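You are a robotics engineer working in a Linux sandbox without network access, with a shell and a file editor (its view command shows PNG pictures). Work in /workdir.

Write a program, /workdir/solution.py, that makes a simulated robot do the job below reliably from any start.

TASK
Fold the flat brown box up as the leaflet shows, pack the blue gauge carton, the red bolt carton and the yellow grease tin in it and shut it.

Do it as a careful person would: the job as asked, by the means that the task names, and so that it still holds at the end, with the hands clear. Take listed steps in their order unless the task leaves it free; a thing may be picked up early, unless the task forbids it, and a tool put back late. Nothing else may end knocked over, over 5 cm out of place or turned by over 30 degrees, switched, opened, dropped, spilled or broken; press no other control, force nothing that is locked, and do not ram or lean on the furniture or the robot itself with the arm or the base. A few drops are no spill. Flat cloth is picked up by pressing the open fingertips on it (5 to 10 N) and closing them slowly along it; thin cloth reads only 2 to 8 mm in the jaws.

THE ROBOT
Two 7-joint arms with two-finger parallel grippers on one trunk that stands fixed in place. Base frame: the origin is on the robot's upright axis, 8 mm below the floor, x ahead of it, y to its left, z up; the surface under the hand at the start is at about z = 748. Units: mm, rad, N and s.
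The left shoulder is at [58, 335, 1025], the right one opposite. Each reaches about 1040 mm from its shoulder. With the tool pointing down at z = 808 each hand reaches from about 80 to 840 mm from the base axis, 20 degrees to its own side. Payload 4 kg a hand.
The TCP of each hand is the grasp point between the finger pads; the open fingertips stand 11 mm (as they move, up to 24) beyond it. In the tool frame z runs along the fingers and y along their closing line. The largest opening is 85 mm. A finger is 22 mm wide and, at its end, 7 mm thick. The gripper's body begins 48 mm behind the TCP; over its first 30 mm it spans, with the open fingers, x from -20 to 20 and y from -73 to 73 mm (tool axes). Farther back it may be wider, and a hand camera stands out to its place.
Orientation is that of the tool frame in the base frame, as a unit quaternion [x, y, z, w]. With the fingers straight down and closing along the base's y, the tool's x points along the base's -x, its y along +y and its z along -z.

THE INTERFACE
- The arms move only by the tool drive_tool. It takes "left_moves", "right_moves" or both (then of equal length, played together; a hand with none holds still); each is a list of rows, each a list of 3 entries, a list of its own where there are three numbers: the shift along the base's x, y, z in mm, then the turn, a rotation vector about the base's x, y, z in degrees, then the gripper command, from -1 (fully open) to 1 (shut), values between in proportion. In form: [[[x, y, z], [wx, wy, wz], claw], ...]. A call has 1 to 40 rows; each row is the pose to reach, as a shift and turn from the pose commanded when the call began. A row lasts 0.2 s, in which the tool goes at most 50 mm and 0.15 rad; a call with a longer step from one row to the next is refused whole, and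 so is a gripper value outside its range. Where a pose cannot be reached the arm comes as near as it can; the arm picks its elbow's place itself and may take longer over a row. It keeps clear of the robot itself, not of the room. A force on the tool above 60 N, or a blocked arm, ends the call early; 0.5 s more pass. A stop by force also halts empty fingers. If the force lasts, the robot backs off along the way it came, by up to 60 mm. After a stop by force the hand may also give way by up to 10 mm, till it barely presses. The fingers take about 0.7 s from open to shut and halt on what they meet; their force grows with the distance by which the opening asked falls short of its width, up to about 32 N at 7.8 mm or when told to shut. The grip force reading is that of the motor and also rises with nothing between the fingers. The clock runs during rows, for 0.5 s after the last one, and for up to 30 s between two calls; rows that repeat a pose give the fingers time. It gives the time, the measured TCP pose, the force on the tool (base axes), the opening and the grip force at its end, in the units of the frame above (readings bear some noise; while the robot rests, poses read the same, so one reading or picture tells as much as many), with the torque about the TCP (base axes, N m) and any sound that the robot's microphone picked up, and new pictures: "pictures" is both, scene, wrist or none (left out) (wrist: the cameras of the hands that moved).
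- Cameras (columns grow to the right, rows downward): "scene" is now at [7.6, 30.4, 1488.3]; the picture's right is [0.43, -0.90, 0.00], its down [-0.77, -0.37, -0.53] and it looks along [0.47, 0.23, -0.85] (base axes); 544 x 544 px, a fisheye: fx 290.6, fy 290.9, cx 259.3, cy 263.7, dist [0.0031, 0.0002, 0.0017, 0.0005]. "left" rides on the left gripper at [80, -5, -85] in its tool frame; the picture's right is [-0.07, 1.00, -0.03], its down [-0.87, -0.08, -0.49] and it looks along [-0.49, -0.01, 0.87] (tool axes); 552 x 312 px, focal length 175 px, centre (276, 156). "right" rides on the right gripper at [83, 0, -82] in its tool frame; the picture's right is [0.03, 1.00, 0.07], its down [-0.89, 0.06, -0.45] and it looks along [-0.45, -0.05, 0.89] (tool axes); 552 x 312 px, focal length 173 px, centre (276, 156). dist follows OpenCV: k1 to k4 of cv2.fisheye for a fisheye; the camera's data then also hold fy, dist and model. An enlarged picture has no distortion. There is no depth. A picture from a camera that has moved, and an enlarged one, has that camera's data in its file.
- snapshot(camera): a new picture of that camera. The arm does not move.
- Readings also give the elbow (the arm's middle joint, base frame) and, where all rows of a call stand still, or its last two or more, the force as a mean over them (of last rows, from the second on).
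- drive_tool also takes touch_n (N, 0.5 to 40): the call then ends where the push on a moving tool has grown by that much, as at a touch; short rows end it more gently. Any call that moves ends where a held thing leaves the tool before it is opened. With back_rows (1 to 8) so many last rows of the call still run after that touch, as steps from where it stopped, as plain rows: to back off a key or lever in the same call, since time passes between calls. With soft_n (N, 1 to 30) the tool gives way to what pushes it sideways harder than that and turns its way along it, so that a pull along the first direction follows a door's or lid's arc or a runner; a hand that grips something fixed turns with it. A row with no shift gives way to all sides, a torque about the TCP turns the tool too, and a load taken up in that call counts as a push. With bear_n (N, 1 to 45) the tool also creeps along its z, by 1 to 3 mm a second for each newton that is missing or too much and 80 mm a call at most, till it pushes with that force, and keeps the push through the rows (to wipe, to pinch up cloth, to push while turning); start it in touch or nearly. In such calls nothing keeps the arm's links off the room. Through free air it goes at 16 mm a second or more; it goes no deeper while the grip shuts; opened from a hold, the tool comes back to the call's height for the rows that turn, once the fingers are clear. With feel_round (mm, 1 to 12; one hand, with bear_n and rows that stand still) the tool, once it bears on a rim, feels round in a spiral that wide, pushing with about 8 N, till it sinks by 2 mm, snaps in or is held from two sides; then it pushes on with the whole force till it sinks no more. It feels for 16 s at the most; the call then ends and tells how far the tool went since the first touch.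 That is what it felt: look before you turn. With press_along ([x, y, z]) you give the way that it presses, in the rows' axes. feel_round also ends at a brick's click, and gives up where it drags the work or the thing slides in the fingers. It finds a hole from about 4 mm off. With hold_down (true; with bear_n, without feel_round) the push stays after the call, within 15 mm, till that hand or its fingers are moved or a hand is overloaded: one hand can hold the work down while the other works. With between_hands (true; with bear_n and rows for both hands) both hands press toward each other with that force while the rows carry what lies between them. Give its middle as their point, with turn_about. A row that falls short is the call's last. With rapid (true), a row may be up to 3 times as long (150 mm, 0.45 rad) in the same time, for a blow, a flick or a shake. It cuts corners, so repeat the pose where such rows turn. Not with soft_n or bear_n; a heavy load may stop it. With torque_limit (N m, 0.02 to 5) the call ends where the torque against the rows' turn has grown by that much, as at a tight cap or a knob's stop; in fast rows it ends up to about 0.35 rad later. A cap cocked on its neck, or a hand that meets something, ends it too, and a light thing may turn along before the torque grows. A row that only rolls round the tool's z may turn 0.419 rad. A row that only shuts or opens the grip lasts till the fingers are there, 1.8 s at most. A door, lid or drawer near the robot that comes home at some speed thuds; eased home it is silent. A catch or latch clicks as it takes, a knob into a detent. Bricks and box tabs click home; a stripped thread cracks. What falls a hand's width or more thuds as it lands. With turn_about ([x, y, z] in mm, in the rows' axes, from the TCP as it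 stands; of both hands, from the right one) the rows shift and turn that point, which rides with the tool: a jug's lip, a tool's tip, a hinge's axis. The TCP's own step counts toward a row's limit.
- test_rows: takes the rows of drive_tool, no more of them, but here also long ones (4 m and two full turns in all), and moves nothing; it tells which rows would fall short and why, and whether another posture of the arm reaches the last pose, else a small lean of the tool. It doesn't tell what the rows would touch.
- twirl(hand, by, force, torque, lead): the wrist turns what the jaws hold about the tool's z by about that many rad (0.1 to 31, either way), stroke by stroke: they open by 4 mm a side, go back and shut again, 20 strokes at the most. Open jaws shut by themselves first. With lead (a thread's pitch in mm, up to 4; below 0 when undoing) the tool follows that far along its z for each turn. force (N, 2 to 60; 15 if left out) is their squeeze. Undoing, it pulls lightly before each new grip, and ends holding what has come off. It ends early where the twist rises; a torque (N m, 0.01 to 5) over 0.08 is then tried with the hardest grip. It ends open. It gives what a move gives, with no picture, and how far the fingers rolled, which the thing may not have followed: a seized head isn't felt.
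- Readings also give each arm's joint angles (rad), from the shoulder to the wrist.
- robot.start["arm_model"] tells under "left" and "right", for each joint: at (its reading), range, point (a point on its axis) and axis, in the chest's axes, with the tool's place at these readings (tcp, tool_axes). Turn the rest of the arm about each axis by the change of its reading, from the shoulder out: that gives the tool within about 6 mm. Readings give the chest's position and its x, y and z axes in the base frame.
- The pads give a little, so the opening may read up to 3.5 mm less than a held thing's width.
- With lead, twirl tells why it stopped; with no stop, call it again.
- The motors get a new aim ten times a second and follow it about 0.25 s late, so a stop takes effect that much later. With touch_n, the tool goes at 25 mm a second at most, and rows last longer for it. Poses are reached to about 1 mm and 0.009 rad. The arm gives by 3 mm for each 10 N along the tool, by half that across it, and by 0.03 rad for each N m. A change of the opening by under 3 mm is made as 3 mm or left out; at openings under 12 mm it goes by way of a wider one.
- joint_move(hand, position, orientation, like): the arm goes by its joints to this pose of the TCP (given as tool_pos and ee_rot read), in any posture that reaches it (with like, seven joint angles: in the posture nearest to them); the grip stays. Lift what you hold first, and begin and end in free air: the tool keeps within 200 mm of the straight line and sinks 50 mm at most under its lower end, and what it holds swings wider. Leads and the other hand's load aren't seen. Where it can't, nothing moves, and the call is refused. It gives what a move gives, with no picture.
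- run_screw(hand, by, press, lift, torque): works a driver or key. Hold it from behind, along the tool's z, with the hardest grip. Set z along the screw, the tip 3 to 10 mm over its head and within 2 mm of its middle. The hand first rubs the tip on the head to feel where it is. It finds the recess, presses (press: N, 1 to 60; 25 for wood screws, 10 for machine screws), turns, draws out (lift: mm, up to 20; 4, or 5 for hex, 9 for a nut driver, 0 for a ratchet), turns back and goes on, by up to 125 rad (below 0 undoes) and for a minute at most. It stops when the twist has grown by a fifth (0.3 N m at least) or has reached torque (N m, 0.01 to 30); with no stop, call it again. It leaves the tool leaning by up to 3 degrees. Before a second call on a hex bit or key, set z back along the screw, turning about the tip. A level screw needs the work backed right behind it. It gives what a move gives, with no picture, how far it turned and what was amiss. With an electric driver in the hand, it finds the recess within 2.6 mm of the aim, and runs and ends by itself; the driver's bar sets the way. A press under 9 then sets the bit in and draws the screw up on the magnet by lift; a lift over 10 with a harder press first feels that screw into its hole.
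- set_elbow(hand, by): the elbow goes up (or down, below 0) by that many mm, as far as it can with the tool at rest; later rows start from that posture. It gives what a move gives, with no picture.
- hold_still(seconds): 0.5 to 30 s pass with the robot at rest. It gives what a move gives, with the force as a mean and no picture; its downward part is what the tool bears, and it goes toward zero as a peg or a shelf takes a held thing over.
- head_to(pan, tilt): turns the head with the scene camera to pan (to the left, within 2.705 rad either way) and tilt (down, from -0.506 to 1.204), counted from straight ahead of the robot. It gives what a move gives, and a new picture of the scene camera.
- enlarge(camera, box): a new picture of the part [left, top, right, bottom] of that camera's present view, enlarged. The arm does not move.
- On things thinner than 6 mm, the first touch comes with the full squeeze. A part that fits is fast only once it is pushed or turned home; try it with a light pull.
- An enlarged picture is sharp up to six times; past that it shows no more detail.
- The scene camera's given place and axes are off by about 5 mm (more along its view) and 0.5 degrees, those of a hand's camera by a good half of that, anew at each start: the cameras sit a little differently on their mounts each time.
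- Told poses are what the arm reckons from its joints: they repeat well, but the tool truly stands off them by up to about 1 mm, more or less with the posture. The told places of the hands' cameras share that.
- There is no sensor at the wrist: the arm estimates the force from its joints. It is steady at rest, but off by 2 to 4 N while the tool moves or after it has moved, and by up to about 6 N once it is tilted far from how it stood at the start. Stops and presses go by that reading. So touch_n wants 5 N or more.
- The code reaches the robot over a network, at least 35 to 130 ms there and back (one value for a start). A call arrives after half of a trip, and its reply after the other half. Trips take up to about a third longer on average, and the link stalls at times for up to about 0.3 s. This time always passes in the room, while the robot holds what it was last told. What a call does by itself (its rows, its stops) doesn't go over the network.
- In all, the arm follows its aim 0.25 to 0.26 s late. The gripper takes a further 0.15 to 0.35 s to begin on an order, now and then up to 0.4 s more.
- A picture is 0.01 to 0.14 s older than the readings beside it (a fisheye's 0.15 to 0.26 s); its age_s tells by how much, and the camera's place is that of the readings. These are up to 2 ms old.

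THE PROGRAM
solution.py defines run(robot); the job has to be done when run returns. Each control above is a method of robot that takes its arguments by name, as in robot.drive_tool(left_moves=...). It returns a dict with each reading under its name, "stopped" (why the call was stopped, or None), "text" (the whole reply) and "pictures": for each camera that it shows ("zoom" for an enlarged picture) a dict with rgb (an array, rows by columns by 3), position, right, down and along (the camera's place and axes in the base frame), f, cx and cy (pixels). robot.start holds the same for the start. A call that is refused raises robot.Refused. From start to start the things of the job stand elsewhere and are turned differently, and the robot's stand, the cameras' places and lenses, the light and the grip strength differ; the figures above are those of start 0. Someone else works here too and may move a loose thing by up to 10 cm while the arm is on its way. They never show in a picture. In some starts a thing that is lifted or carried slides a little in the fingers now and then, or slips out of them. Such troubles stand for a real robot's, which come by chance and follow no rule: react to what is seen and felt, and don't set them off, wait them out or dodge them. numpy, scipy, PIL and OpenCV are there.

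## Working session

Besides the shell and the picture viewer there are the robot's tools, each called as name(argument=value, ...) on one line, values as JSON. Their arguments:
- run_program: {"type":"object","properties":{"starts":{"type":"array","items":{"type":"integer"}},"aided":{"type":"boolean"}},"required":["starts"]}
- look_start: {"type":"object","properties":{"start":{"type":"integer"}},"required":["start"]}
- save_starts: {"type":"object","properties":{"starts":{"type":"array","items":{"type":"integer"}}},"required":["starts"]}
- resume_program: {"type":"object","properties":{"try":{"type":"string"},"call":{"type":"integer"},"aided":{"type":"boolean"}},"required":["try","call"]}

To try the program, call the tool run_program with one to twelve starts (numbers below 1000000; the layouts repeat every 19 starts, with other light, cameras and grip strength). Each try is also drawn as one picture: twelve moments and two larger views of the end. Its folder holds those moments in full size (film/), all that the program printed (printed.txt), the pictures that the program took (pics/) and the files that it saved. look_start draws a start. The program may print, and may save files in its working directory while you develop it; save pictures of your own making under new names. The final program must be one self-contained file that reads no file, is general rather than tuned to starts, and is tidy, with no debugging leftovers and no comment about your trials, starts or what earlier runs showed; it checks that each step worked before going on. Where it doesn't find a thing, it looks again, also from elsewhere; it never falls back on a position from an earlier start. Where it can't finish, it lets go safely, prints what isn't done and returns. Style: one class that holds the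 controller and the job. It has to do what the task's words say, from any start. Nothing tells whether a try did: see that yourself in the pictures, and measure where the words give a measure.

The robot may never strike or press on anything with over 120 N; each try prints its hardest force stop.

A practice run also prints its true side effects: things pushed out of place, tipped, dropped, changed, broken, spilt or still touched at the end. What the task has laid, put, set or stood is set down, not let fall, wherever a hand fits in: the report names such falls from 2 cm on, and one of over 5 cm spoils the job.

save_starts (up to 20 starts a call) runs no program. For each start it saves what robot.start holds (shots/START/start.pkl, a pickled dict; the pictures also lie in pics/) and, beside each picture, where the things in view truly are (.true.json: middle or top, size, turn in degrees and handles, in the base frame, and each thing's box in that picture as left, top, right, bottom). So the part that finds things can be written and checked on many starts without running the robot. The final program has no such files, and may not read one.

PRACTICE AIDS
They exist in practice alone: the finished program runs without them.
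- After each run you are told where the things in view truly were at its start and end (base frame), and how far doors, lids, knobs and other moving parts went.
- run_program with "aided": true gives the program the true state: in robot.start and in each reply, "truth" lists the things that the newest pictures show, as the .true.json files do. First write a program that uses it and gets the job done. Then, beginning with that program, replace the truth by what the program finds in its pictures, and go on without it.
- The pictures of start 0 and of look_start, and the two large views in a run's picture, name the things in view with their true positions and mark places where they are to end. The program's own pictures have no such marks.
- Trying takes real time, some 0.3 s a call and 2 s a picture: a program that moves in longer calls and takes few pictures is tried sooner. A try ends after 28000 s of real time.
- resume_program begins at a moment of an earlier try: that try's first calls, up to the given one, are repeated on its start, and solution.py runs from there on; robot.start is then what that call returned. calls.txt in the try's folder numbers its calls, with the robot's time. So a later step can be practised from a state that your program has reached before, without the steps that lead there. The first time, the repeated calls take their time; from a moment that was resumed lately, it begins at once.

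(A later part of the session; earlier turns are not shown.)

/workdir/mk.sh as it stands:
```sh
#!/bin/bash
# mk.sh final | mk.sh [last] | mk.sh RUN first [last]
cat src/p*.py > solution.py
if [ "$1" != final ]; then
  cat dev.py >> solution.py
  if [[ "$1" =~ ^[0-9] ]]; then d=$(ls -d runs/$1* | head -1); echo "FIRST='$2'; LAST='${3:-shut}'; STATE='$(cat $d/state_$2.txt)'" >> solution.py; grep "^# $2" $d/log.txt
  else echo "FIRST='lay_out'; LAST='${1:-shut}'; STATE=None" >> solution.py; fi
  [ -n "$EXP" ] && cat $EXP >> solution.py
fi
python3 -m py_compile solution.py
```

run_program(starts=[110,111,112,113,114,115,116,117,118,124])

```text
start 110: the program ran to its end; ended at 958 s after 381 calls; force stops 0; side effects: none; picture: runs/082_start110/film.png
truly, at the start (base frame, mm): flat brown box middle [424.0, 11.0, 745.0], turned -22.0 degrees; blue gauge carton middle [640.0, 225.0, 754.0], turned -51.0 degrees; flat brown box inside top [424.0, 13.0, 746.0], turned -22.0 degrees; red bolt carton middle [628.0, -128.0, 753.0], turned -57.0 degrees; yellow grease tin middle [690.0, 77.0, 754.0], turned -76.0 degrees; steel knurled nut middle [512.0, -434.0, 881.0], turned -9.0 degrees; lantern handle middle [555.0, -440.0, 890.0], turned -9.0 degrees; steel knurled nut middle [597.0, -447.0, 881.0], turned -9.0 degrees; lantern hood middle [555.0, -440.0, 845.0], turned -9.0 degrees; red tray middle [556.0, -280.0, 757.0], turned -71.0 degrees; flat brown box right front ear middle [485.0, -119.0, 745.0], turned to -0.0 degrees (shut 90.0, open 0.0); flat brown box left lid wing middle [406.0, 221.0, 745.0], turned to 0.0 degrees (shut 90.0, open 0.0); flat brown box lid middle [493.0, 183.0, 745.0], turned to -0.0 degrees (shut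 90.0, open 0.0); flat brown box left back ear middle [361.0, 138.0, 745.0], turned to 0.0 degrees (shut 90.0, open 0.0); flat brown box back wall middle [459.0, 99.0, 745.0], turned to -0.0 degrees (shut 90.0, open 0.0); flat brown box inner wall middle [368.0, -127.0, 745.0], turned to 0.0 degrees (shut 90.0, open 0.0)
truly, at the end (base frame, mm): flat brown box middle [456.0, -7.0, 745.0], turned 1.0 degrees; blue gauge carton middle [420.0, 9.0, 757.0], turned -90.0 degrees; flat brown box inside top [456.0, -5.0, 746.0], turned 1.0 degrees; red bolt carton middle [488.0, 22.0, 756.0], turned 1.0 degrees; yellow grease tin middle [485.0, -29.0, 757.0], turned -133.0 degrees; steel knurled nut middle [512.0, -434.0, 881.0], turned -9.0 degrees; lantern handle middle [555.0, -440.0, 890.0], turned -9.0 degrees; lantern hood middle [555.0, -440.0, 845.0], turned -9.0 degrees; orange lantern middle [551.0, -463.0, 817.0], turned -9.0 degrees; red tray middle [556.0, -280.0, 757.0], turned -71.0 degrees; yellow towel middle [326.0, 554.0, 768.0], its own corners [[348.0, 567.0, 746.0], [386.0, 628.0, 760.0], [369.0, 624.0, 802.0], [314.0, 399.0, 752.0]], 23% lying open; flat brown box wall top middle [457.0, -76.0, 792.0], turned to 82.6 degrees (shut 90.0, open 0.0); flat brown box front wall middle [457.0, -79.0, 768.0], turned to 89.4 degrees (shut 90.0, open 0.0); corroded battery middle [563.0, -639.0, 796.0], turned -28.0 degrees; flat brown box inner wall middle [457.0, -72.0, 770.0], turned to 96.5 degrees (shut 90.0, open 0.0); flat brown box lid flap middle [457.0, -67.0, 770.0], turned to 86.0 degrees (shut 90.0, open 0.0)
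truly, parts that move: flat brown box right front ear turns from 90 (shut) to 0 (open) degrees: -0 at the start, -6.2 to 137.7 on the way, 89.6 at the end; flat brown box left lid wing turns from 90 (shut) to 0 (open) degrees: 0 at the start, 0 to 156.7 on the way, 93.2 at the end; flat brown box lid turns from 90 (shut) to 0 (open) degrees: -0 at the start, -0.1 to 93.6 on the way, 93.6 at the end; flat brown box left back ear turns from 90 (shut) to 0 (open) degrees: 0 at the start, -8.8 to 146.8 on the way, 89.5 at the end; flat brown box back wall turns from 90 (shut) to 0 (open) degrees: -0 at the start, -0.3 to 90.5 on the way, 87.4 at the end; flat brown box inner wall turns from 90 (shut) to 0 (open) degrees: 0 at the start, 0 to 109.3 on the way, 96.5 at the end; flat brown box lid flap turns from 90 (shut) to 0 (open) degrees: 0 at the start, -3 to 97.6 on the way, 86 at the end; flat brown box front wall turns from 90 (shut) to 0 (open) degrees: -0 at the start, -0 to 90.3 on the way, 89.4 at the end
The box is folded, packed and shut.

start 111: the program ran to its end; ended at 947 s after 369 calls; force stops 0; side effects: none; picture: runs/082_start111/film.png
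truly, at the start (base frame, mm): flat brown box middle [551.0, 86.0, 751.0], turned -7.0 degrees; blue gauge carton middle [756.0, -87.0, 759.0], turned 86.0 degrees; flat brown box inside top [552.0, 88.0, 752.0], turned -7.0 degrees; red bolt carton middle [720.0, 2.0, 759.0], turned -129.0 degrees; yellow grease tin middle [617.0, -154.0, 758.0], turned 0.0 degrees; flat brown box inner wall middle [534.0, -62.0, 751.0], turned to 0.0 degrees (shut 90.0, open 0.0); flat brown box wall top middle [537.0, -35.0, 751.0], turned to 0.0 degrees (shut 90.0, open 0.0); red tray middle [534.0, -346.0, 765.0], turned -90.0 degrees; flat brown box front wall middle [540.0, -9.0, 751.0], turned to -0.0 degrees (shut 90.0, open 0.0); flat brown box left front ear middle [435.0, 2.0, 751.0], turned to -0.0 degrees (shut 90.0, open 0.0); flat brown box left side middle [447.0, 98.0, 751.0], turned to -0.0 degrees (shut 90.0, open 0.0); flat brown box left back ear middle [458.0, 192.0, 751.0], turned to 0.0 degrees (shut 90.0, open 0.0); flat brown box right front ear middle [644.0, -23.0, 751.0], turned to -0.0 degrees (shut 90.0, open 0.0); flat brown box back wall middle [563.0, 181.0, 751.0], turned to 0.0 degrees (shut 90.0, open 0.0); flat brown box left lid wing middle [480.0, 284.0, 751.0], turned to 0.0 degrees (shut 90.0, open 0.0); flat brown box lid middle [573.0, 270.0, 751.0], turned to 0.0 degrees (shut 90.0, open 0.0)
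truly, at the end (base frame, mm): flat brown box middle [513.0, 25.0, 751.0], turned -6.0 degrees; blue gauge carton middle [481.0, 46.0, 762.0], turned -97.0 degrees; flat brown box inside top [513.0, 27.0, 752.0], turned -6.0 degrees; red bolt carton middle [548.0, 48.0, 762.0], turned 174.0 degrees; steel knurled nut middle [524.0, -524.0, 887.0], turned -78.0 degrees; lantern handle middle [533.0, -566.0, 896.0], turned -78.0 degrees; red tray middle [534.0, -346.0, 765.0], turned -90.0 degrees; lantern hood middle [533.0, -566.0, 851.0], turned -78.0 degrees; yellow towel middle [492.0, 521.0, 774.0], its own corners [[515.0, 530.0, 752.0], [563.0, 582.0, 766.0], [546.0, 582.0, 808.0], [452.0, 371.0, 758.0]], 23% lying open; steel knurled nut middle [543.0, -608.0, 887.0], turned -78.0 degrees; orange lantern middle [511.0, -571.0, 823.0], turned -78.0 degrees; flat brown box left back ear middle [465.0, 99.0, 775.0], turned to 89.4 degrees (shut 90.0, open 0.0); flat brown box back wall middle [521.0, 97.0, 774.0], turned to 87.3 degrees (shut 90.0, open 0.0); flat brown box wall top middle [505.0, -43.0, 798.0], turned to 80.2 degrees (shut 90.0, open 0.0); flat brown box left lid wing middle [437.0, 37.0, 780.0], turned to 92.9 degrees (shut 90.0, open 0.0); flat brown box right back ear middle [575.0, 87.0, 775.0], turned to 89.4 degrees (shut 90.0, open 0.0)
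truly, parts that move: flat brown box inner wall turns from 90 (shut) to 0 (open) degrees: 0 at the start, 0 to 108.1 on the way, 98.8 at the end; flat brown box wall top turns from 90 (shut) to 0 (open) degrees: 0 at the start, 0 to 97.1 on the way, 80.2 at the end; flat brown box front wall turns from 90 (shut) to 0 (open) degrees: -0 at the start, -0 to 90.6 on the way, 89.5 at the end; flat brown box left front ear turns from 90 (shut) to 0 (open) degrees: -0 at the start, -8.5 to 147.6 on the way, 89.6 at the end; flat brown box left side turns from 90 (shut) to 0 (open) degrees: -0 at the start, -0 to 138.5 on the way, 89.1 at the end; flat brown box left back ear turns from 90 (shut) to 0 (open) degrees: 0 at the start, -8.4 to 147.7 on the way, 89.4 at the end; flat brown box right front ear turns from 90 (shut) to 0 (open) degrees: -0 at the start, -6.5 to 140.3 on the way, 89.6 at the end; flat brown box back wall turns from 90 (shut) to 0 (open) degrees: 0 at the start, -0.8 to 90.5 on the way, 87.3 at the end
The box is folded, packed and shut.

start 112: the program ran to its end; ended at 1001 s after 393 calls; force stops 0; side effects: none; picture: runs/082_start112/film.png
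truly, at the start (base frame, mm): flat brown box middle [477.0, -101.0, 748.0], turned 33.0 degrees; blue gauge carton middle [712.0, -52.0, 756.0], turned 48.0 degrees; flat brown box inside top [476.0, -99.0, 750.0], turned 33.0 degrees; red bolt carton middle [729.0, -174.0, 757.0], turned -26.0 degrees; yellow grease tin middle [646.0, 97.0, 757.0], turned -18.0 degrees; flat brown box inner wall middle [559.0, -225.0, 748.0], turned to -0.0 degrees (shut 90.0, open 0.0); flat brown box wall top middle [544.0, -202.0, 748.0], turned to -0.0 degrees (shut 90.0, open 0.0); flat brown box left front ear middle [443.0, -240.0, 748.0], turned to -0.0 degrees (shut 90.0, open 0.0); flat brown box front wall middle [529.0, -180.0, 748.0], turned to -0.0 degrees (shut 90.0, open 0.0); red tray middle [663.0, -392.0, 762.0], turned -94.0 degrees; steel knurled nut middle [659.0, -555.0, 885.0], turned -90.0 degrees; flat brown box right front ear middle [618.0, -124.0, 748.0], turned to -0.0 degrees (shut 90.0, open 0.0); flat brown box left side middle [389.0, -159.0, 748.0], turned to 0.0 degrees (shut 90.0, open 0.0); lantern handle middle [659.0, -598.0, 894.0], turned -90.0 degrees; flat brown box right lid wing middle [452.0, 109.0, 748.0], turned to 0.0 degrees (shut 90.0, open 0.0); lantern hood middle [659.0, -598.0, 848.0], turned -90.0 degrees
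truly, at the end (base frame, mm): flat brown box middle [498.0, -63.0, 748.0], turned 1.0 degrees; blue gauge carton middle [463.0, -47.0, 759.0], turned -92.0 degrees; flat brown box inside top [498.0, -62.0, 750.0], turned 1.0 degrees; red bolt carton middle [531.0, -36.0, 760.0], turned 0.0 degrees; yellow grease tin middle [527.0, -86.0, 760.0], turned 12.0 degrees; yellow towel middle [495.0, 516.0, 771.0], its own corners [[518.0, 526.0, 750.0], [565.0, 580.0, 764.0], [548.0, 579.0, 806.0], [459.0, 365.0, 755.0]], 23% lying open; flat brown box wall top middle [498.0, -132.0, 796.0], turned to 80.2 degrees (shut 90.0, open 0.0); flat brown box front wall middle [498.0, -135.0, 772.0], turned to 89.5 degrees (shut 90.0, open 0.0); flat brown box inner wall middle [498.0, -128.0, 773.0], turned to 98.8 degrees (shut 90.0, open 0.0); flat brown box lid flap middle [498.0, -124.0, 777.0], turned to 87.1 degrees (shut 90.0, open 0.0); red tray middle [663.0, -392.0, 762.0], turned -94.0 degrees; lantern hood middle [659.0, -598.0, 848.0], turned -90.0 degrees; flat brown box left side middle [416.0, -64.0, 772.0], turned to 89.1 degrees (shut 90.0, open 0.0); flat brown box left lid wing middle [422.0, -60.0, 778.0], turned to 93.4 degrees (shut 90.0, open 0.0); flat brown box lid middle [497.0, -56.0, 796.0], turned to 92.4 degrees (shut 90.0, open 0.0); orange lantern middle [636.0, -598.0, 820.0], turned -90.0 degrees
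truly, parts that move: flat brown box inner wall turns from 90 (shut) to 0 (open) degrees: -0 at the start, -0 to 108.2 on the way, 98.8 at the end; flat brown box wall top turns from 90 (shut) to 0 (open) degrees: -0 at the start, -0 to 97.3 on the way, 80.2 at the end; flat brown box left front ear turns from 90 (shut) to 0 (open) degrees: -0 at the start, -10.1 to 147.7 on the way, 89.6 at the end; flat brown box front wall turns from 90 (shut) to 0 (open) degrees: -0 at the start, -0 to 90 on the way, 89.5 at the end; flat brown box right front ear turns from 90 (shut) to 0 (open) degrees: -0 at the start, -6.1 to 139.2 on the way, 89.6 at the end; flat brown box left side turns from 90 (shut) to 0 (open) degrees: 0 at the start, 0 to 139.3 on the way, 89.1 at the end; flat brown box right lid wing turns from 90 (shut) to 0 (open) degrees: 0 at the start, 0 to 157.8 on the way, 92.9 at the end; flat brown box lid flap turns from 90 (shut) to 0 (open) degrees: 0 at the start, -2.9 to 100.5 on the way, 87.1 at the end
The box is folded, packed and shut.

start 113: the program ran to its end; ended at 985 s after 380 calls; force stops 0; side effects: none; picture: runs/082_start113/film.png
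truly, at the start (base frame, mm): flat brown box middle [449.0, 53.0, 750.0], turned 168.0 degrees; blue gauge carton middle [707.0, -129.0, 758.0], turned -98.0 degrees; flat brown box inside top [448.0, 51.0, 752.0], turned 168.0 degrees; red bolt carton middle [652.0, 133.0, 758.0], turned 115.0 degrees; yellow grease tin middle [701.0, 8.0, 759.0], turned 143.0 degrees; flat brown box inner wall middle [479.0, 199.0, 750.0], turned to 0.0 degrees (shut 90.0, open 0.0); flat brown box wall top middle [474.0, 173.0, 750.0], turned to -0.0 degrees (shut 90.0, open 0.0); flat brown box left lid wing middle [503.0, -151.0, 750.0], turned to 0.0 degrees (shut 90.0, open 0.0); flat brown box front wall middle [468.0, 146.0, 750.0], turned to -0.0 degrees (shut 90.0, open 0.0); flat brown box lid flap middle [393.0, -212.0, 750.0], turned to 0.0 degrees (shut 90.0, open 0.0); flat brown box lid middle [411.0, -128.0, 750.0], turned to 0.0 degrees (shut 90.0, open 0.0); flat brown box right front ear middle [366.0, 170.0, 750.0], turned to -0.0 degrees (shut 90.0, open 0.0); flat brown box left front ear middle [571.0, 127.0, 750.0], turned to -0.0 degrees (shut 90.0, open 0.0); flat brown box left back ear middle [532.0, -61.0, 750.0], turned to 0.0 degrees (shut 90.0, open 0.0); flat brown box back wall middle [429.0, -40.0, 750.0], turned to -0.0 degrees (shut 90.0, open 0.0); red tray middle [616.0, -371.0, 763.0], turned -105.0 degrees
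truly, at the end (base frame, mm): flat brown box middle [483.0, 12.0, 750.0], turned 179.0 degrees; flat brown box inside top [483.0, 10.0, 752.0], turned 179.0 degrees; red bolt carton middle [516.0, -16.0, 761.0], turned 179.0 degrees; yellow grease tin middle [516.0, 34.0, 762.0], turned -99.0 degrees; steel knurled nut middle [503.0, -553.0, 886.0], turned -97.0 degrees; lantern handle middle [498.0, -596.0, 896.0], turned -97.0 degrees; lantern hood middle [498.0, -596.0, 850.0], turned -97.0 degrees; yellow towel middle [539.0, 515.0, 773.0], its own corners [[563.0, 522.0, 751.0], [616.0, 570.0, 766.0], [599.0, 571.0, 807.0], [486.0, 369.0, 757.0]], 23% lying open; steel knurled nut middle [493.0, -638.0, 886.0], turned -97.0 degrees; orange lantern middle [476.0, -593.0, 822.0], turned -97.0 degrees; red tray middle [616.0, -371.0, 763.0], turned -105.0 degrees; flat brown box wall top middle [484.0, 81.0, 798.0], turned to 81.3 degrees (shut 90.0, open 0.0); flat brown box front wall middle [484.0, 84.0, 774.0], turned to 89.4 degrees (shut 90.0, open 0.0); flat brown box inner wall middle [484.0, 77.0, 775.0], turned to 97.8 degrees (shut 90.0, open 0.0); flat brown box lid flap middle [484.0, 72.0, 778.0], turned to 87.0 degrees (shut 90.0, open 0.0); flat brown box right back ear middle [427.0, -56.0, 774.0], turned to 89.5 degrees (shut 90.0, open 0.0)
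truly, parts that move: flat brown box inner wall turns from 90 (shut) to 0 (open) degrees: 0 at the start, 0 to 109.3 on the way, 97.8 at the end; flat brown box wall top turns from 90 (shut) to 0 (open) degrees: -0 at the start, -0 to 97.5 on the way, 81.3 at the end; flat brown box left lid wing turns from 90 (shut) to 0 (open) degrees: 0 at the start, 0 to 157.9 on the way, 93.6 at the end; flat brown box front wall turns from 90 (shut) to 0 (open) degrees: -0 at the start, -0 to 90 on the way, 89.4 at the end; flat brown box lid flap turns from 90 (shut) to 0 (open) degrees: 0 at the start, -2.5 to 99.3 on the way, 87 at the end; flat brown box lid turns from 90 (shut) to 0 (open) degrees: 0 at the start, -0.1 to 92.5 on the way, 92.5 at the end; flat brown box right front ear turns from 90 (shut) to 0 (open) degrees: -0 at the start, -10 to 148.4 on the way, 89.6 at the end; flat brown box left front ear turns from 90 (shut) to 0 (open) degrees: -0 at the start, -7.5 to 140.8 on the way, 89.6 at the end
The box is folded, packed and shut.

start 114: the program ran to its end; ended at 1021 s after 409 calls; force stops 0; side effects: none; picture: runs/082_start114/film.png
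truly, at the start (base frame, mm): flat brown box middle [502.0, -74.0, 750.0], turned 54.0 degrees; blue gauge carton middle [757.0, -11.0, 759.0], turned 79.0 degrees; flat brown box inside top [501.0, -73.0, 751.0], turned 54.0 degrees; red bolt carton middle [714.0, 164.0, 757.0], turned -166.0 degrees; yellow grease tin middle [756.0, -99.0, 759.0], turned -109.0 degrees; flat brown box right lid wing middle [407.0, 114.0, 750.0], turned to 0.0 degrees (shut 90.0, open 0.0); flat brown box left side middle [439.0, -159.0, 750.0], turned to 0.0 degrees (shut 90.0, open 0.0); flat brown box right back ear middle [488.0, 67.0, 750.0], turned to 0.0 degrees (shut 90.0, open 0.0); flat brown box left front ear middle [518.0, -216.0, 750.0], turned to -0.0 degrees (shut 90.0, open 0.0); flat brown box left back ear middle [363.0, -102.0, 750.0], turned to 0.0 degrees (shut 90.0, open 0.0); flat brown box lid middle [353.0, 36.0, 750.0], turned to -0.0 degrees (shut 90.0, open 0.0); flat brown box lid flap middle [284.0, 87.0, 750.0], turned to -0.0 degrees (shut 90.0, open 0.0); flat brown box back wall middle [425.0, -18.0, 750.0], turned to -0.0 degrees (shut 90.0, open 0.0); flat brown box front wall middle [579.0, -131.0, 750.0], turned to -0.0 degrees (shut 90.0, open 0.0); flat brown box right side middle [564.0, 10.0, 750.0], turned to -0.0 degrees (shut 90.0, open 0.0); flat brown box wall top middle [600.0, -147.0, 750.0], turned to -0.0 degrees (shut 90.0, open 0.0)
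truly, at the end (base frame, mm): flat brown box middle [504.0, -50.0, 750.0], turned -1.0 degrees; flat brown box inside top [504.0, -48.0, 751.0], turned -1.0 degrees; red bolt carton middle [536.0, -24.0, 760.0], turned 180.0 degrees; yellow grease tin middle [533.0, -74.0, 762.0], turned 145.0 degrees; yellow towel middle [435.0, 496.0, 773.0], its own corners [[457.0, 509.0, 751.0], [495.0, 569.0, 765.0], [479.0, 565.0, 807.0], [421.0, 341.0, 757.0]], 23% lying open; flat brown box wall top middle [503.0, -118.0, 797.0], turned to 82.6 degrees (shut 90.0, open 0.0); lantern handle middle [683.0, -539.0, 895.0], turned -129.0 degrees; flat brown box front wall middle [503.0, -121.0, 774.0], turned to 89.4 degrees (shut 90.0, open 0.0); flat brown box inner wall middle [503.0, -114.0, 775.0], turned to 96.4 degrees (shut 90.0, open 0.0); flat brown box lid flap middle [503.0, -110.0, 777.0], turned to 86.7 degrees (shut 90.0, open 0.0); lantern hood middle [683.0, -539.0, 850.0], turned -129.0 degrees; orange lantern middle [665.0, -525.0, 822.0], turned -129.0 degrees; red tray middle [701.0, -340.0, 763.0], turned -72.0 degrees; flat brown box left side middle [422.0, -48.0, 774.0], turned to 89.2 degrees (shut 90.0, open 0.0); flat brown box left lid wing middle [428.0, -44.0, 779.0], turned to 92.8 degrees (shut 90.0, open 0.0); flat brown box lid middle [504.0, -42.0, 797.0], turned to 92.9 degrees (shut 90.0, open 0.0)
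truly, parts that move: flat brown box right lid wing turns from 90 (shut) to 0 (open) degrees: 0 at the start, 0 to 155.3 on the way, 92.2 at the end; flat brown box left side turns from 90 (shut) to 0 (open) degrees: 0 at the start, 0 to 137.2 on the way, 89.2 at the end; flat brown box right back ear turns from 90 (shut) to 0 (open) degrees: 0 at the start, -7.8 to 140.3 on the way, 89.4 at the end; flat brown box left front ear turns from 90 (shut) to 0 (open) degrees: -0 at the start, -5.7 to 150.6 on the way, 89.6 at the end; flat brown box left back ear turns from 90 (shut) to 0 (open) degrees: 0 at the start, -5.7 to 142.1 on the way, 89.4 at the end; flat brown box lid turns from 90 (shut) to 0 (open) degrees: -0 at the start, -0.3 to 92.9 on the way, 92.9 at the end; flat brown box lid flap turns from 90 (shut) to 0 (open) degrees: -0 at the start, -2.8 to 100 on the way, 86.7 at the end; flat brown box back wall turns from 90 (shut) to 0 (open) degrees: -0 at the start, -0.7 to 90.5 on the way, 87.3 at the end
The box is folded, packed and shut.

start 115: the program ran to its end; ended at 1090 s after 410 calls; force stops 0; side effects: none; picture: runs/082_start115/film.png
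truly, at the start (base frame, mm): flat brown box middle [441.0, 189.0, 748.0], turned -19.0 degrees; blue gauge carton middle [592.0, -16.0, 757.0], turned -127.0 degrees; flat brown box inside top [442.0, 191.0, 750.0], turned -19.0 degrees; red bolt carton middle [546.0, -117.0, 756.0], turned 85.0 degrees; yellow grease tin middle [660.0, 103.0, 757.0], turned -50.0 degrees; red tray middle [534.0, -251.0, 762.0], turned -81.0 degrees; steel knurled nut middle [552.0, -385.0, 885.0], turned -18.0 degrees; lantern handle middle [593.0, -398.0, 894.0], turned -18.0 degrees; flat brown box lid middle [500.0, 364.0, 748.0], turned to 0.0 degrees (shut 90.0, open 0.0); flat brown box back wall middle [472.0, 279.0, 748.0], turned to -0.0 degrees (shut 90.0, open 0.0); lantern hood middle [593.0, -398.0, 848.0], turned -18.0 degrees; flat brown box right lid wing middle [591.0, 337.0, 748.0], turned to 0.0 degrees (shut 90.0, open 0.0); flat brown box right back ear middle [571.0, 245.0, 748.0], turned to 0.0 degrees (shut 90.0, open 0.0); steel knurled nut middle [634.0, -411.0, 885.0], turned -18.0 degrees; flat brown box left lid wing middle [412.0, 398.0, 748.0], turned to 0.0 degrees (shut 90.0, open 0.0); flat brown box lid flap middle [528.0, 445.0, 748.0], turned to 0.0 degrees (shut 90.0, open 0.0)
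truly, at the end (base frame, mm): flat brown box middle [423.0, 67.0, 748.0], turned -3.0 degrees; flat brown box inside top [423.0, 69.0, 750.0], turned -3.0 degrees; yellow grease tin middle [454.0, 40.0, 760.0], turned -129.0 degrees; steel knurled nut middle [552.0, -385.0, 885.0], turned -18.0 degrees; lantern handle middle [593.0, -398.0, 894.0], turned -18.0 degrees; lantern hood middle [593.0, -398.0, 848.0], turned -18.0 degrees; orange lantern middle [586.0, -420.0, 820.0], turned -18.0 degrees; red tray middle [534.0, -251.0, 762.0], turned -81.0 degrees; flat brown box back wall middle [427.0, 140.0, 772.0], turned to 87.4 degrees (shut 90.0, open 0.0); yellow towel middle [311.0, 595.0, 771.0], its own corners [[333.0, 608.0, 750.0], [371.0, 667.0, 764.0], [355.0, 664.0, 805.0], [296.0, 441.0, 755.0]], 23% lying open; corroded battery middle [563.0, -583.0, 800.0], turned -131.0 degrees; flat brown box lid middle [424.0, 74.0, 794.0], turned to 93.7 degrees (shut 90.0, open 0.0); flat brown box left lid wing middle [348.0, 75.0, 776.0], turned to 93.9 degrees (shut 90.0, open 0.0); flat brown box left side middle [342.0, 71.0, 772.0], turned to 89.4 degrees (shut 90.0, open 0.0); flat brown box right lid wing middle [499.0, 68.0, 776.0], turned to 94.1 degrees (shut 90.0, open 0.0); flat brown box right side middle [505.0, 64.0, 772.0], turned to 89.4 degrees (shut 90.0, open 0.0)
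truly, parts that move: flat brown box lid turns from 90 (shut) to 0 (open) degrees: 0 at the start, -0.3 to 93.7 on the way, 93.7 at the end; flat brown box back wall turns from 90 (shut) to 0 (open) degrees: -0 at the start, -0.4 to 90.5 on the way, 87.4 at the end; flat brown box right lid wing turns from 90 (shut) to 0 (open) degrees: 0 at the start, 0 to 158.1 on the way, 94.1 at the end; flat brown box right back ear turns from 90 (shut) to 0 (open) degrees: 0 at the start, -5.1 to 139.9 on the way, 89.5 at the end; flat brown box left lid wing turns from 90 (shut) to 0 (open) degrees: 0 at the start, 0 to 157.7 on the way, 93.9 at the end; flat brown box lid flap turns from 90 (shut) to 0 (open) degrees: 0 at the start, -3.5 to 100.3 on the way, 86 at the end; flat brown box left back ear turns from 90 (shut) to 0 (open) degrees: 0 at the start, -9 to 143.9 on the way, 89.5 at the end; flat brown box left side turns from 90 (shut) to 0 (open) degrees: -0 at the start, -0 to 138.8 on the way, 89.4 at the end
fold the far side: not yet done
fold the far side: not yet done
The box is folded, packed and shut.

start 116: the program ran to its end; ended at 995 s after 384 calls; force stops 0; side effects: none; picture: runs/082_start116/film.png
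truly, at the start (base frame, mm): flat brown box middle [495.0, -83.0, 743.0], turned 42.0 degrees; blue gauge carton middle [740.0, -162.0, 752.0], turned -89.0 degrees; flat brown box inside top [494.0, -82.0, 745.0], turned 42.0 degrees; red bolt carton middle [712.0, -39.0, 752.0], turned -128.0 degrees; yellow grease tin middle [652.0, 188.0, 752.0], turned -13.0 degrees; flat brown box right lid wing middle [440.0, 120.0, 743.0], turned to 0.0 degrees (shut 90.0, open 0.0); flat brown box right back ear middle [510.0, 57.0, 743.0], turned to 0.0 degrees (shut 90.0, open 0.0); flat brown box left front ear middle [482.0, -226.0, 743.0], turned to -0.0 degrees (shut 90.0, open 0.0); flat brown box left side middle [417.0, -154.0, 743.0], turned to 0.0 degrees (shut 90.0, open 0.0); flat brown box wall top middle [577.0, -174.0, 743.0], turned to -0.0 degrees (shut 90.0, open 0.0); flat brown box front wall middle [559.0, -154.0, 743.0], turned to -0.0 degrees (shut 90.0, open 0.0); flat brown box lid middle [372.0, 55.0, 743.0], turned to -0.0 degrees (shut 90.0, open 0.0); flat brown box inner wall middle [594.0, -194.0, 743.0], turned to 0.0 degrees (shut 90.0, open 0.0); flat brown box right side middle [574.0, -13.0, 743.0], turned to -0.0 degrees (shut 90.0, open 0.0); flat brown box back wall middle [432.0, -12.0, 743.0], turned to -0.0 degrees (shut 90.0, open 0.0); flat brown box lid flap middle [315.0, 118.0, 743.0], turned to 0.0 degrees (shut 90.0, open 0.0)
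truly, at the end (base frame, mm): flat brown box middle [496.0, -67.0, 743.0], turned 3.0 degrees; blue gauge carton middle [462.0, -51.0, 755.0], turned 93.0 degrees; flat brown box inside top [496.0, -65.0, 745.0], turned 3.0 degrees; red bolt carton middle [527.0, -38.0, 755.0], turned -176.0 degrees; yellow grease tin middle [529.0, -90.0, 755.0], turned -85.0 degrees; yellow towel middle [357.0, 471.0, 766.0], its own corners [[378.0, 485.0, 744.0], [412.0, 548.0, 759.0], [395.0, 543.0, 800.0], [355.0, 315.0, 750.0]], 23% lying open; flat brown box wall top middle [500.0, -135.0, 791.0], turned to 80.1 degrees (shut 90.0, open 0.0); flat brown box front wall middle [500.0, -138.0, 767.0], turned to 89.5 degrees (shut 90.0, open 0.0); flat brown box inner wall middle [500.0, -131.0, 768.0], turned to 98.9 degrees (shut 90.0, open 0.0); flat brown box lid flap middle [499.0, -127.0, 773.0], turned to 87.6 degrees (shut 90.0, open 0.0); flat brown box left lid wing middle [420.0, -67.0, 773.0], turned to 93.2 degrees (shut 90.0, open 0.0); flat brown box left side middle [414.0, -71.0, 767.0], turned to 89.1 degrees (shut 90.0, open 0.0); flat brown box lid middle [496.0, -60.0, 791.0], turned to 91.9 degrees (shut 90.0, open 0.0); red tray middle [722.0, -327.0, 757.0], turned -77.0 degrees; lantern hood middle [713.0, -590.0, 843.0], turned -122.0 degrees; flat brown box right lid wing middle [571.0, -59.0, 773.0], turned to 94.5 degrees (shut 90.0, open 0.0)
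truly, parts that move: flat brown box right lid wing turns from 90 (shut) to 0 (open) degrees: 0 at the start, 0 to 161.1 on the way, 94.5 at the end; flat brown box right back ear turns from 90 (shut) to 0 (open) degrees: 0 at the start, -7.8 to 139.8 on the way, 89.4 at the end; flat brown box left front ear turns from 90 (shut) to 0 (open) degrees: -0 at the start, -8.3 to 149.6 on the way, 89.6 at the end; flat brown box left side turns from 90 (shut) to 0 (open) degrees: 0 at the start, 0 to 138.5 on the way, 89.1 at the end; flat brown box wall top turns from 90 (shut) to 0 (open) degrees: -0 at the start, -0 to 94.1 on the way, 80.1 at the end; flat brown box front wall turns from 90 (shut) to 0 (open) degrees: -0 at the start, -0 to 90.7 on the way, 89.5 at the end; flat brown box lid turns from 90 (shut) to 0 (open) degrees: -0 at the start, -0 to 91.9 on the way, 91.9 at the end; flat brown box inner wall turns from 90 (shut) to 0 (open) degrees: 0 at the start, 0 to 109.6 on the way, 98.9 at the end
The box is folded, packed and shut.

start 117: the program ran to its end; ended at 969 s after 380 calls; force stops 0; side effects: none; picture: runs/082_start117/film.png
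truly, at the start (base frame, mm): flat brown box middle [504.0, 65.0, 735.0], turned 28.0 degrees; blue gauge carton middle [746.0, 10.0, 744.0], turned -27.0 degrees; flat brown box inside top [503.0, 66.0, 737.0], turned 28.0 degrees; red bolt carton middle [697.0, 110.0, 743.0], turned 8.0 degrees; yellow grease tin middle [788.0, 279.0, 744.0], turned -175.0 degrees; flat brown box inner wall middle [573.0, -67.0, 735.0], turned to 0.0 degrees (shut 90.0, open 0.0); flat brown box left front ear middle [457.0, -70.0, 735.0], turned to -0.0 degrees (shut 90.0, open 0.0); flat brown box wall top middle [561.0, -43.0, 735.0], turned to 0.0 degrees (shut 90.0, open 0.0); flat brown box front wall middle [548.0, -19.0, 735.0], turned to -0.0 degrees (shut 90.0, open 0.0); flat brown box left side middle [411.0, 16.0, 735.0], turned to 0.0 degrees (shut 90.0, open 0.0); flat brown box right front ear middle [642.0, 28.0, 735.0], turned to -0.0 degrees (shut 90.0, open 0.0); flat brown box right lid wing middle [500.0, 276.0, 735.0], turned to 0.0 degrees (shut 90.0, open 0.0); red tray middle [685.0, -330.0, 748.0], turned -128.0 degrees; yellow towel middle [387.0, 508.0, 758.0], its own corners [[408.0, 522.0, 736.0], [446.0, 582.0, 751.0], [430.0, 578.0, 792.0], [375.0, 354.0, 742.0]], 23% lying open; flat brown box lid flap middle [378.0, 304.0, 735.0], turned to 0.0 degrees (shut 90.0, open 0.0); flat brown box right back ear middle [553.0, 198.0, 735.0], turned to 0.0 degrees (shut 90.0, open 0.0)
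truly, at the end (base frame, mm): flat brown box middle [500.0, -7.0, 735.0], turned 0.0 degrees; flat brown box inside top [500.0, -5.0, 737.0], turned 0.0 degrees; yellow grease tin middle [533.0, -32.0, 747.0], turned 96.0 degrees; yellow towel middle [387.0, 508.0, 758.0], its own corners [[408.0, 522.0, 736.0], [446.0, 582.0, 751.0], [430.0, 578.0, 792.0], [375.0, 354.0, 742.0]], 23% lying open; flat brown box wall top middle [500.0, -76.0, 783.0], turned to 83.7 degrees (shut 90.0, open 0.0); red tray middle [685.0, -330.0, 748.0], turned -128.0 degrees; flat brown box front wall middle [500.0, -79.0, 759.0], turned to 89.4 degrees (shut 90.0, open 0.0); flat brown box left back ear middle [445.0, 61.0, 759.0], turned to 89.5 degrees (shut 90.0, open 0.0); flat brown box inner wall middle [500.0, -72.0, 760.0], turned to 95.4 degrees (shut 90.0, open 0.0); flat brown box lid flap middle [500.0, -67.0, 762.0], turned to 86.6 degrees (shut 90.0, open 0.0); flat brown box back wall middle [501.0, 66.0, 759.0], turned to 87.3 degrees (shut 90.0, open 0.0); lantern handle middle [731.0, -548.0, 881.0], turned -106.0 degrees; lantern hood middle [731.0, -548.0, 835.0], turned -106.0 degrees; orange lantern middle [709.0, -542.0, 807.0], turned -106.0 degrees; flat brown box left side middle [419.0, -7.0, 759.0], turned to 89.2 degrees (shut 90.0, open 0.0); flat brown box left lid wing middle [424.0, -3.0, 764.0], turned to 92.3 degrees (shut 90.0, open 0.0)
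truly, parts that move: flat brown box inner wall turns from 90 (shut) to 0 (open) degrees: 0 at the start, 0 to 109.5 on the way, 95.4 at the end; flat brown box left front ear turns from 90 (shut) to 0 (open) degrees: -0 at the start, -8.1 to 146.8 on the way, 89.6 at the end; flat brown box wall top turns from 90 (shut) to 0 (open) degrees: 0 at the start, 0 to 97.8 on the way, 83.7 at the end; flat brown box front wall turns from 90 (shut) to 0 (open) degrees: -0 at the start, -0 to 90 on the way, 89.4 at the end; flat brown box left side turns from 90 (shut) to 0 (open) degrees: 0 at the start, 0 to 138.4 on the way, 89.2 at the end; flat brown box right front ear turns from 90 (shut) to 0 (open) degrees: -0 at the start, -5.6 to 139.7 on the way, 89.6 at the end; flat brown box right lid wing turns from 90 (shut) to 0 (open) degrees: 0 at the start, 0 to 155.9 on the way, 92.2 at the end; flat brown box lid flap turns from 90 (shut) to 0 (open) degrees: 0 at the start, -3.1 to 104.3 on the way, 86.6 at the end
The box is folded, packed and shut.

start 118: the program ran to its end; ended at 1138 s after 455 calls; force stops 0; side effects: none; picture: runs/082_start118/film.png
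truly, at the start (base frame, mm): flat brown box middle [583.0, -22.0, 732.0], turned -9.0 degrees; blue gauge carton middle [533.0, -306.0, 741.0], turned 47.0 degrees; flat brown box inside top [584.0, -21.0, 733.0], turned -9.0 degrees; red bolt carton middle [808.0, 43.0, 739.0], turned 78.0 degrees; yellow grease tin middle [779.0, -119.0, 741.0], turned -121.0 degrees; red tray middle [520.0, -437.0, 746.0], turned -82.0 degrees; flat brown box inner wall middle [561.0, -169.0, 732.0], turned to 0.0 degrees (shut 90.0, open 0.0); flat brown box wall top middle [565.0, -143.0, 732.0], turned to 0.0 degrees (shut 90.0, open 0.0); flat brown box left back ear middle [494.0, 87.0, 732.0], turned to 0.0 degrees (shut 90.0, open 0.0); steel knurled nut middle [469.0, -678.0, 868.0], turned -133.0 degrees; flat brown box left lid wing middle [518.0, 178.0, 732.0], turned to 0.0 degrees (shut 90.0, open 0.0); flat brown box front wall middle [569.0, -116.0, 732.0], turned to -0.0 degrees (shut 90.0, open 0.0); flat brown box left front ear middle [465.0, -103.0, 732.0], turned to -0.0 degrees (shut 90.0, open 0.0); flat brown box left side middle [479.0, -6.0, 732.0], turned to -0.0 degrees (shut 90.0, open 0.0); flat brown box right front ear middle [673.0, -134.0, 732.0], turned to -0.0 degrees (shut 90.0, open 0.0); flat brown box back wall middle [598.0, 72.0, 732.0], turned to -0.0 degrees (shut 90.0, open 0.0)
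truly, at the end (base frame, mm): flat brown box middle [527.0, -77.0, 732.0], turned -6.0 degrees; flat brown box inside top [527.0, -75.0, 733.0], turned -6.0 degrees; red bolt carton middle [565.0, -54.0, 742.0], turned -6.0 degrees; yellow grease tin middle [554.0, -103.0, 744.0], turned 85.0 degrees; red tray middle [520.0, -437.0, 746.0], turned -82.0 degrees; yellow towel middle [584.0, 406.0, 755.0], its own corners [[609.0, 411.0, 733.0], [665.0, 455.0, 747.0], [648.0, 457.0, 789.0], [520.0, 265.0, 739.0]], 23% lying open; flat brown box wall top middle [520.0, -145.0, 779.0], turned to 81.2 degrees (shut 90.0, open 0.0); flat brown box front wall middle [519.0, -149.0, 756.0], turned to 89.4 degrees (shut 90.0, open 0.0); steel knurled nut middle [469.0, -678.0, 868.0], turned -133.0 degrees; flat brown box inner wall middle [520.0, -142.0, 757.0], turned to 97.8 degrees (shut 90.0, open 0.0); flat brown box lid flap middle [521.0, -137.0, 758.0], turned to 86.3 degrees (shut 90.0, open 0.0); lantern handle middle [440.0, -709.0, 877.0], turned -133.0 degrees; lantern hood middle [440.0, -709.0, 832.0], turned -133.0 degrees; flat brown box left side middle [446.0, -69.0, 756.0], turned to 89.3 degrees (shut 90.0, open 0.0); flat brown box left lid wing middle [452.0, -65.0, 760.0], turned to 92.8 degrees (shut 90.0, open 0.0); flat brown box lid middle [528.0, -70.0, 778.0], turned to 93.4 degrees (shut 90.0, open 0.0)
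truly, parts that move: flat brown box inner wall turns from 90 (shut) to 0 (open) degrees: 0 at the start, 0 to 109.3 on the way, 97.8 at the end; flat brown box wall top turns from 90 (shut) to 0 (open) degrees: 0 at the start, 0 to 97 on the way, 81.2 at the end; flat brown box left back ear turns from 90 (shut) to 0 (open) degrees: 0 at the start, -8.7 to 143.1 on the way, 89.5 at the end; flat brown box left lid wing turns from 90 (shut) to 0 (open) degrees: 0 at the start, 0 to 156.1 on the way, 92.8 at the end; flat brown box front wall turns from 90 (shut) to 0 (open) degrees: -0 at the start, -0 to 90 on the way, 89.4 at the end; flat brown box left front ear turns from 90 (shut) to 0 (open) degrees: -0 at the start, -8.7 to 148.6 on the way, 89.6 at the end; flat brown box left side turns from 90 (shut) to 0 (open) degrees: -0 at the start, -0 to 138.6 on the way, 89.3 at the end; flat brown box right front ear turns from 90 (shut) to 0 (open) degrees: -0 at the start, -2.5 to 138.9 on the way, 89.6 at the end
fold the far side: not yet done
pack the yellow grease tin: the fingers closed on nothing
The box is folded, packed and shut.

start 124: the program ran to its end; ended at 972 s after 375 calls; force stops 0; side effects: none; picture: runs/082_start124/film.png
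truly, at the start (base frame, mm): flat brown box middle [495.0, -21.0, 732.0], turned 20.0 degrees; blue gauge carton middle [734.0, 43.0, 740.0], turned -145.0 degrees; flat brown box inside top [495.0, -19.0, 734.0], turned 20.0 degrees; red bolt carton middle [710.0, 134.0, 741.0], turned -64.0 degrees; yellow grease tin middle [642.0, 334.0, 740.0], turned 26.0 degrees; flat brown box inner wall middle [545.0, -161.0, 732.0], turned to 0.0 degrees (shut 90.0, open 0.0); flat brown box wall top middle [537.0, -136.0, 732.0], turned to -0.0 degrees (shut 90.0, open 0.0); flat brown box front wall middle [527.0, -111.0, 732.0], turned to -0.0 degrees (shut 90.0, open 0.0); flat brown box left front ear middle [429.0, -148.0, 732.0], turned to -0.0 degrees (shut 90.0, open 0.0); red tray middle [588.0, -264.0, 746.0], turned -142.0 degrees; steel knurled nut middle [664.0, -397.0, 869.0], turned -55.0 degrees; flat brown box right front ear middle [627.0, -77.0, 732.0], turned to -0.0 degrees (shut 90.0, open 0.0); flat brown box right lid wing middle [521.0, 188.0, 732.0], turned to 0.0 degrees (shut 90.0, open 0.0); flat brown box left side middle [396.0, -56.0, 732.0], turned to 0.0 degrees (shut 90.0, open 0.0); flat brown box lid flap middle [404.0, 234.0, 732.0], turned to 0.0 degrees (shut 90.0, open 0.0); lantern handle middle [689.0, -432.0, 878.0], turned -55.0 degrees
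truly, at the end (base frame, mm): flat brown box middle [502.0, 29.0, 732.0], turned -4.0 degrees; red bolt carton middle [538.0, 53.0, 744.0], turned -5.0 degrees; yellow grease tin middle [533.0, 4.0, 743.0], turned -68.0 degrees; yellow towel middle [413.0, 586.0, 755.0], its own corners [[435.0, 598.0, 733.0], [475.0, 657.0, 748.0], [458.0, 654.0, 789.0], [396.0, 432.0, 739.0]], 23% lying open; lantern handle middle [689.0, -432.0, 878.0], turned -55.0 degrees; red tray middle [588.0, -264.0, 746.0], turned -142.0 degrees; lantern hood middle [689.0, -432.0, 832.0], turned -55.0 degrees; orange lantern middle [670.0, -445.0, 804.0], turned -55.0 degrees; flat brown box back wall middle [508.0, 102.0, 756.0], turned to 87.3 degrees (shut 90.0, open 0.0); flat brown box right back ear middle [563.0, 93.0, 756.0], turned to 89.5 degrees (shut 90.0, open 0.0); flat brown box left lid wing middle [427.0, 39.0, 761.0], turned to 93.3 degrees (shut 90.0, open 0.0); flat brown box wall top middle [498.0, -39.0, 780.0], turned to 82.8 degrees (shut 90.0, open 0.0); flat brown box lid middle [503.0, 36.0, 779.0], turned to 93.0 degrees (shut 90.0, open 0.0); flat brown box left side middle [421.0, 35.0, 756.0], turned to 89.2 degrees (shut 90.0, open 0.0); flat brown box left front ear middle [445.0, -35.0, 756.0], turned to 89.6 degrees (shut 90.0, open 0.0); flat brown box front wall middle [497.0, -43.0, 756.0], turned to 89.4 degrees (shut 90.0, open 0.0)
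truly, parts that move: flat brown box inner wall turns from 90 (shut) to 0 (open) degrees: 0 at the start, 0 to 107 on the way, 96.3 at the end; flat brown box wall top turns from 90 (shut) to 0 (open) degrees: -0 at the start, -0 to 97.2 on the way, 82.8 at the end; flat brown box front wall turns from 90 (shut) to 0 (open) degrees: -0 at the start, -0 to 90.3 on the way, 89.4 at the end; flat brown box left front ear turns from 90 (shut) to 0 (open) degrees: -0 at the start, -9.2 to 149.7 on the way, 89.6 at the end; flat brown box right front ear turns from 90 (shut) to 0 (open) degrees: -0 at the start, -7.8 to 137.5 on the way, 89.6 at the end; flat brown box right lid wing turns from 90 (shut) to 0 (open) degrees: 0 at the start, 0 to 160.7 on the way, 95 at the end; flat brown box left side turns from 90 (shut) to 0 (open) degrees: 0 at the start, 0 to 138.9 on the way, 89.2 at the end; flat brown box lid flap turns from 90 (shut) to 0 (open) degrees: 0 at the start, -3.1 to 104.1 on the way, 86.6 at the end
The box is folded, packed and shut.
```

```bash
cd /workdir; python3 - <<'E'
import glob
from PIL import Image, ImageDraw
ds=sorted(glob.glob('runs/082_start*')); S=270
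sheet=Image.new('RGB',(5*S,4*S))
for i,d in enumerate(ds):
    z=sorted(glob.glob(d+'/pics/*zoom.png'))
    for j,f in enumerate((z[-4],z[-1])):
        im=Image.open(f).convert('RGB'); w=im.size[0]; im=im.crop((w*.15,w*.15,w*.85,w*.85)).resize((S,S)); ImageDraw.Draw(im).text((4,4),d[9:],fill=(0,0,0))
        sheet.paste(im,((i%5)*S,(2*(i//5)+j)*S))
sheet.save('check082.png')
E
cmp solution.py final_v3.py && echo same
```

```text
same
```

View /workdir/check082.png

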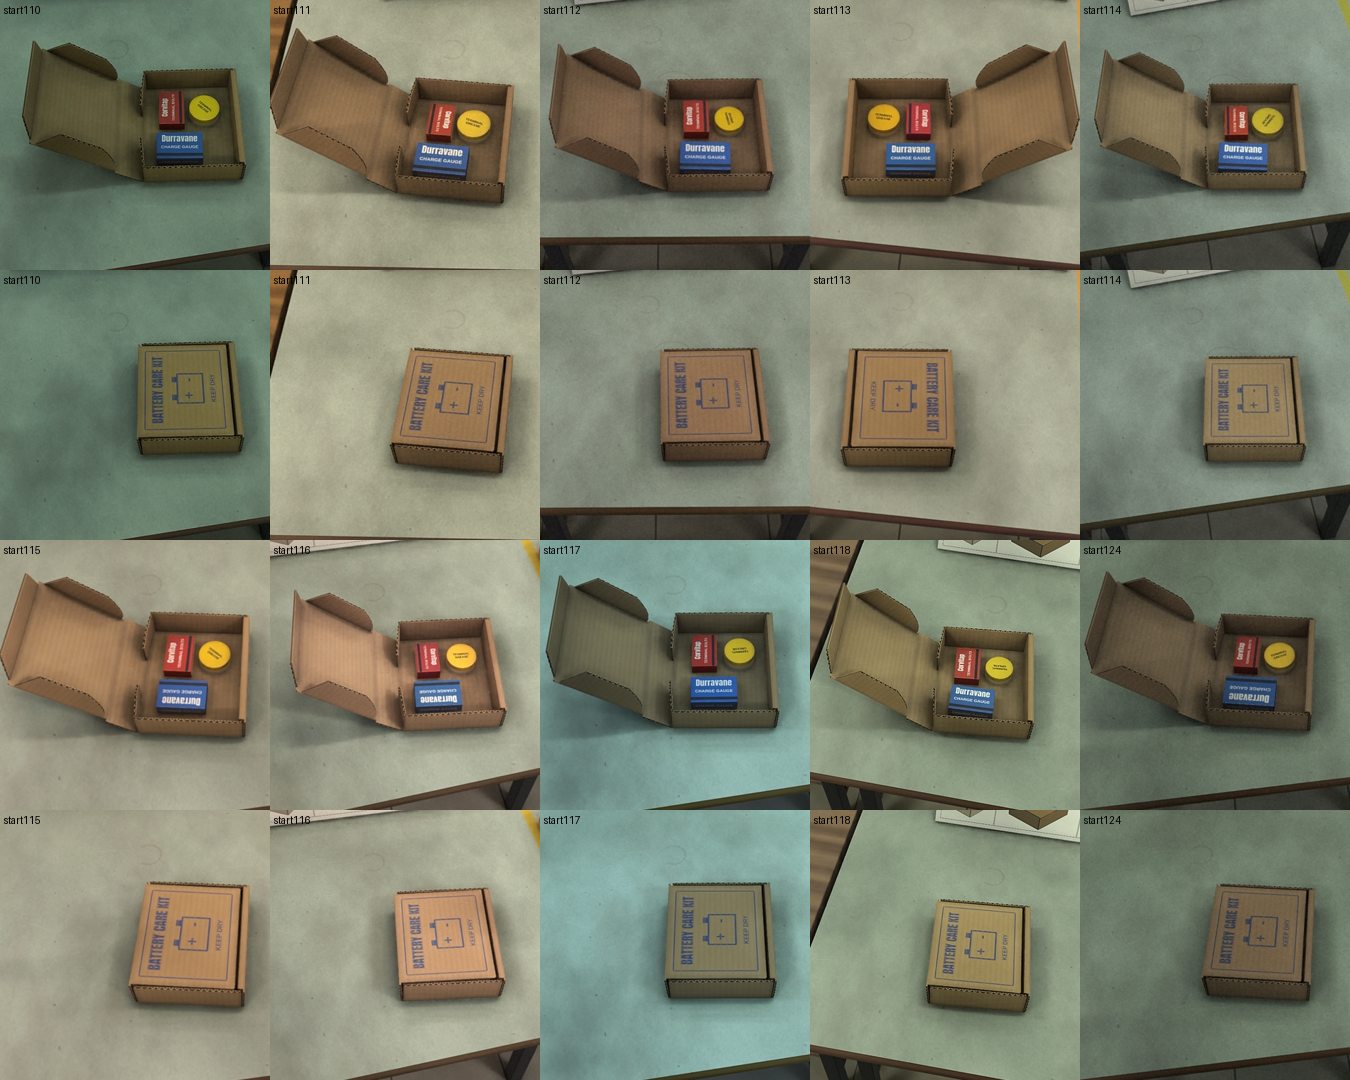

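```bash
cd /workdir && grep -E "^! (fold the|slide|take the|lock)" runs/069_*/log.txt runs/07[02]_*/log.txt | cut -c6-90 | sort | uniq -c; python3 - <<'E'
import glob
from PIL import Image, ImageDraw
sheet=Image.new('RGB',(3*368,2*208))
for j,d in enumerate(('runs/082_start115','runs/082_start118')):
    for i,f in enumerate([f for f in sorted(glob.glob(d+'/pics/*left.png')) if '000_' not in f][2:5]):
        im=Image.open(f).convert('RGB').resize((368,208)); ImageDraw.Draw(im).text((4,4),f[9:],fill=(255,255,0)); sheet.paste(im,(i*368,j*208))
sheet.save('check082b.png')
E
```

```text
      1 069_start54/log.txt:! take the lid by its flap: not yet done
      1 069_start65/log.txt:! fold the far side: not yet done
      1 069_start65/log.txt:! fold the far side: the panel's edge was not felt
      2 070_start65/log.txt:! take the lid by its flap: not yet done
      4 072_start72/log.txt:! fold the far side: not yet done
      3 072_start72/log.txt:! slide the blank into place: the side is not between the fingers
```

View /workdir/check082b.png

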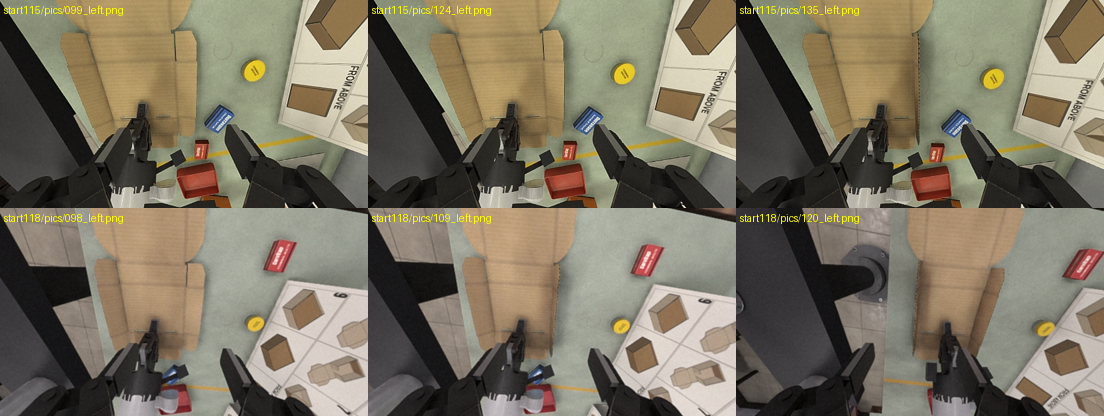

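```bash
cd /workdir && ./mk.sh raise_sides
```

```text
(no output)
```

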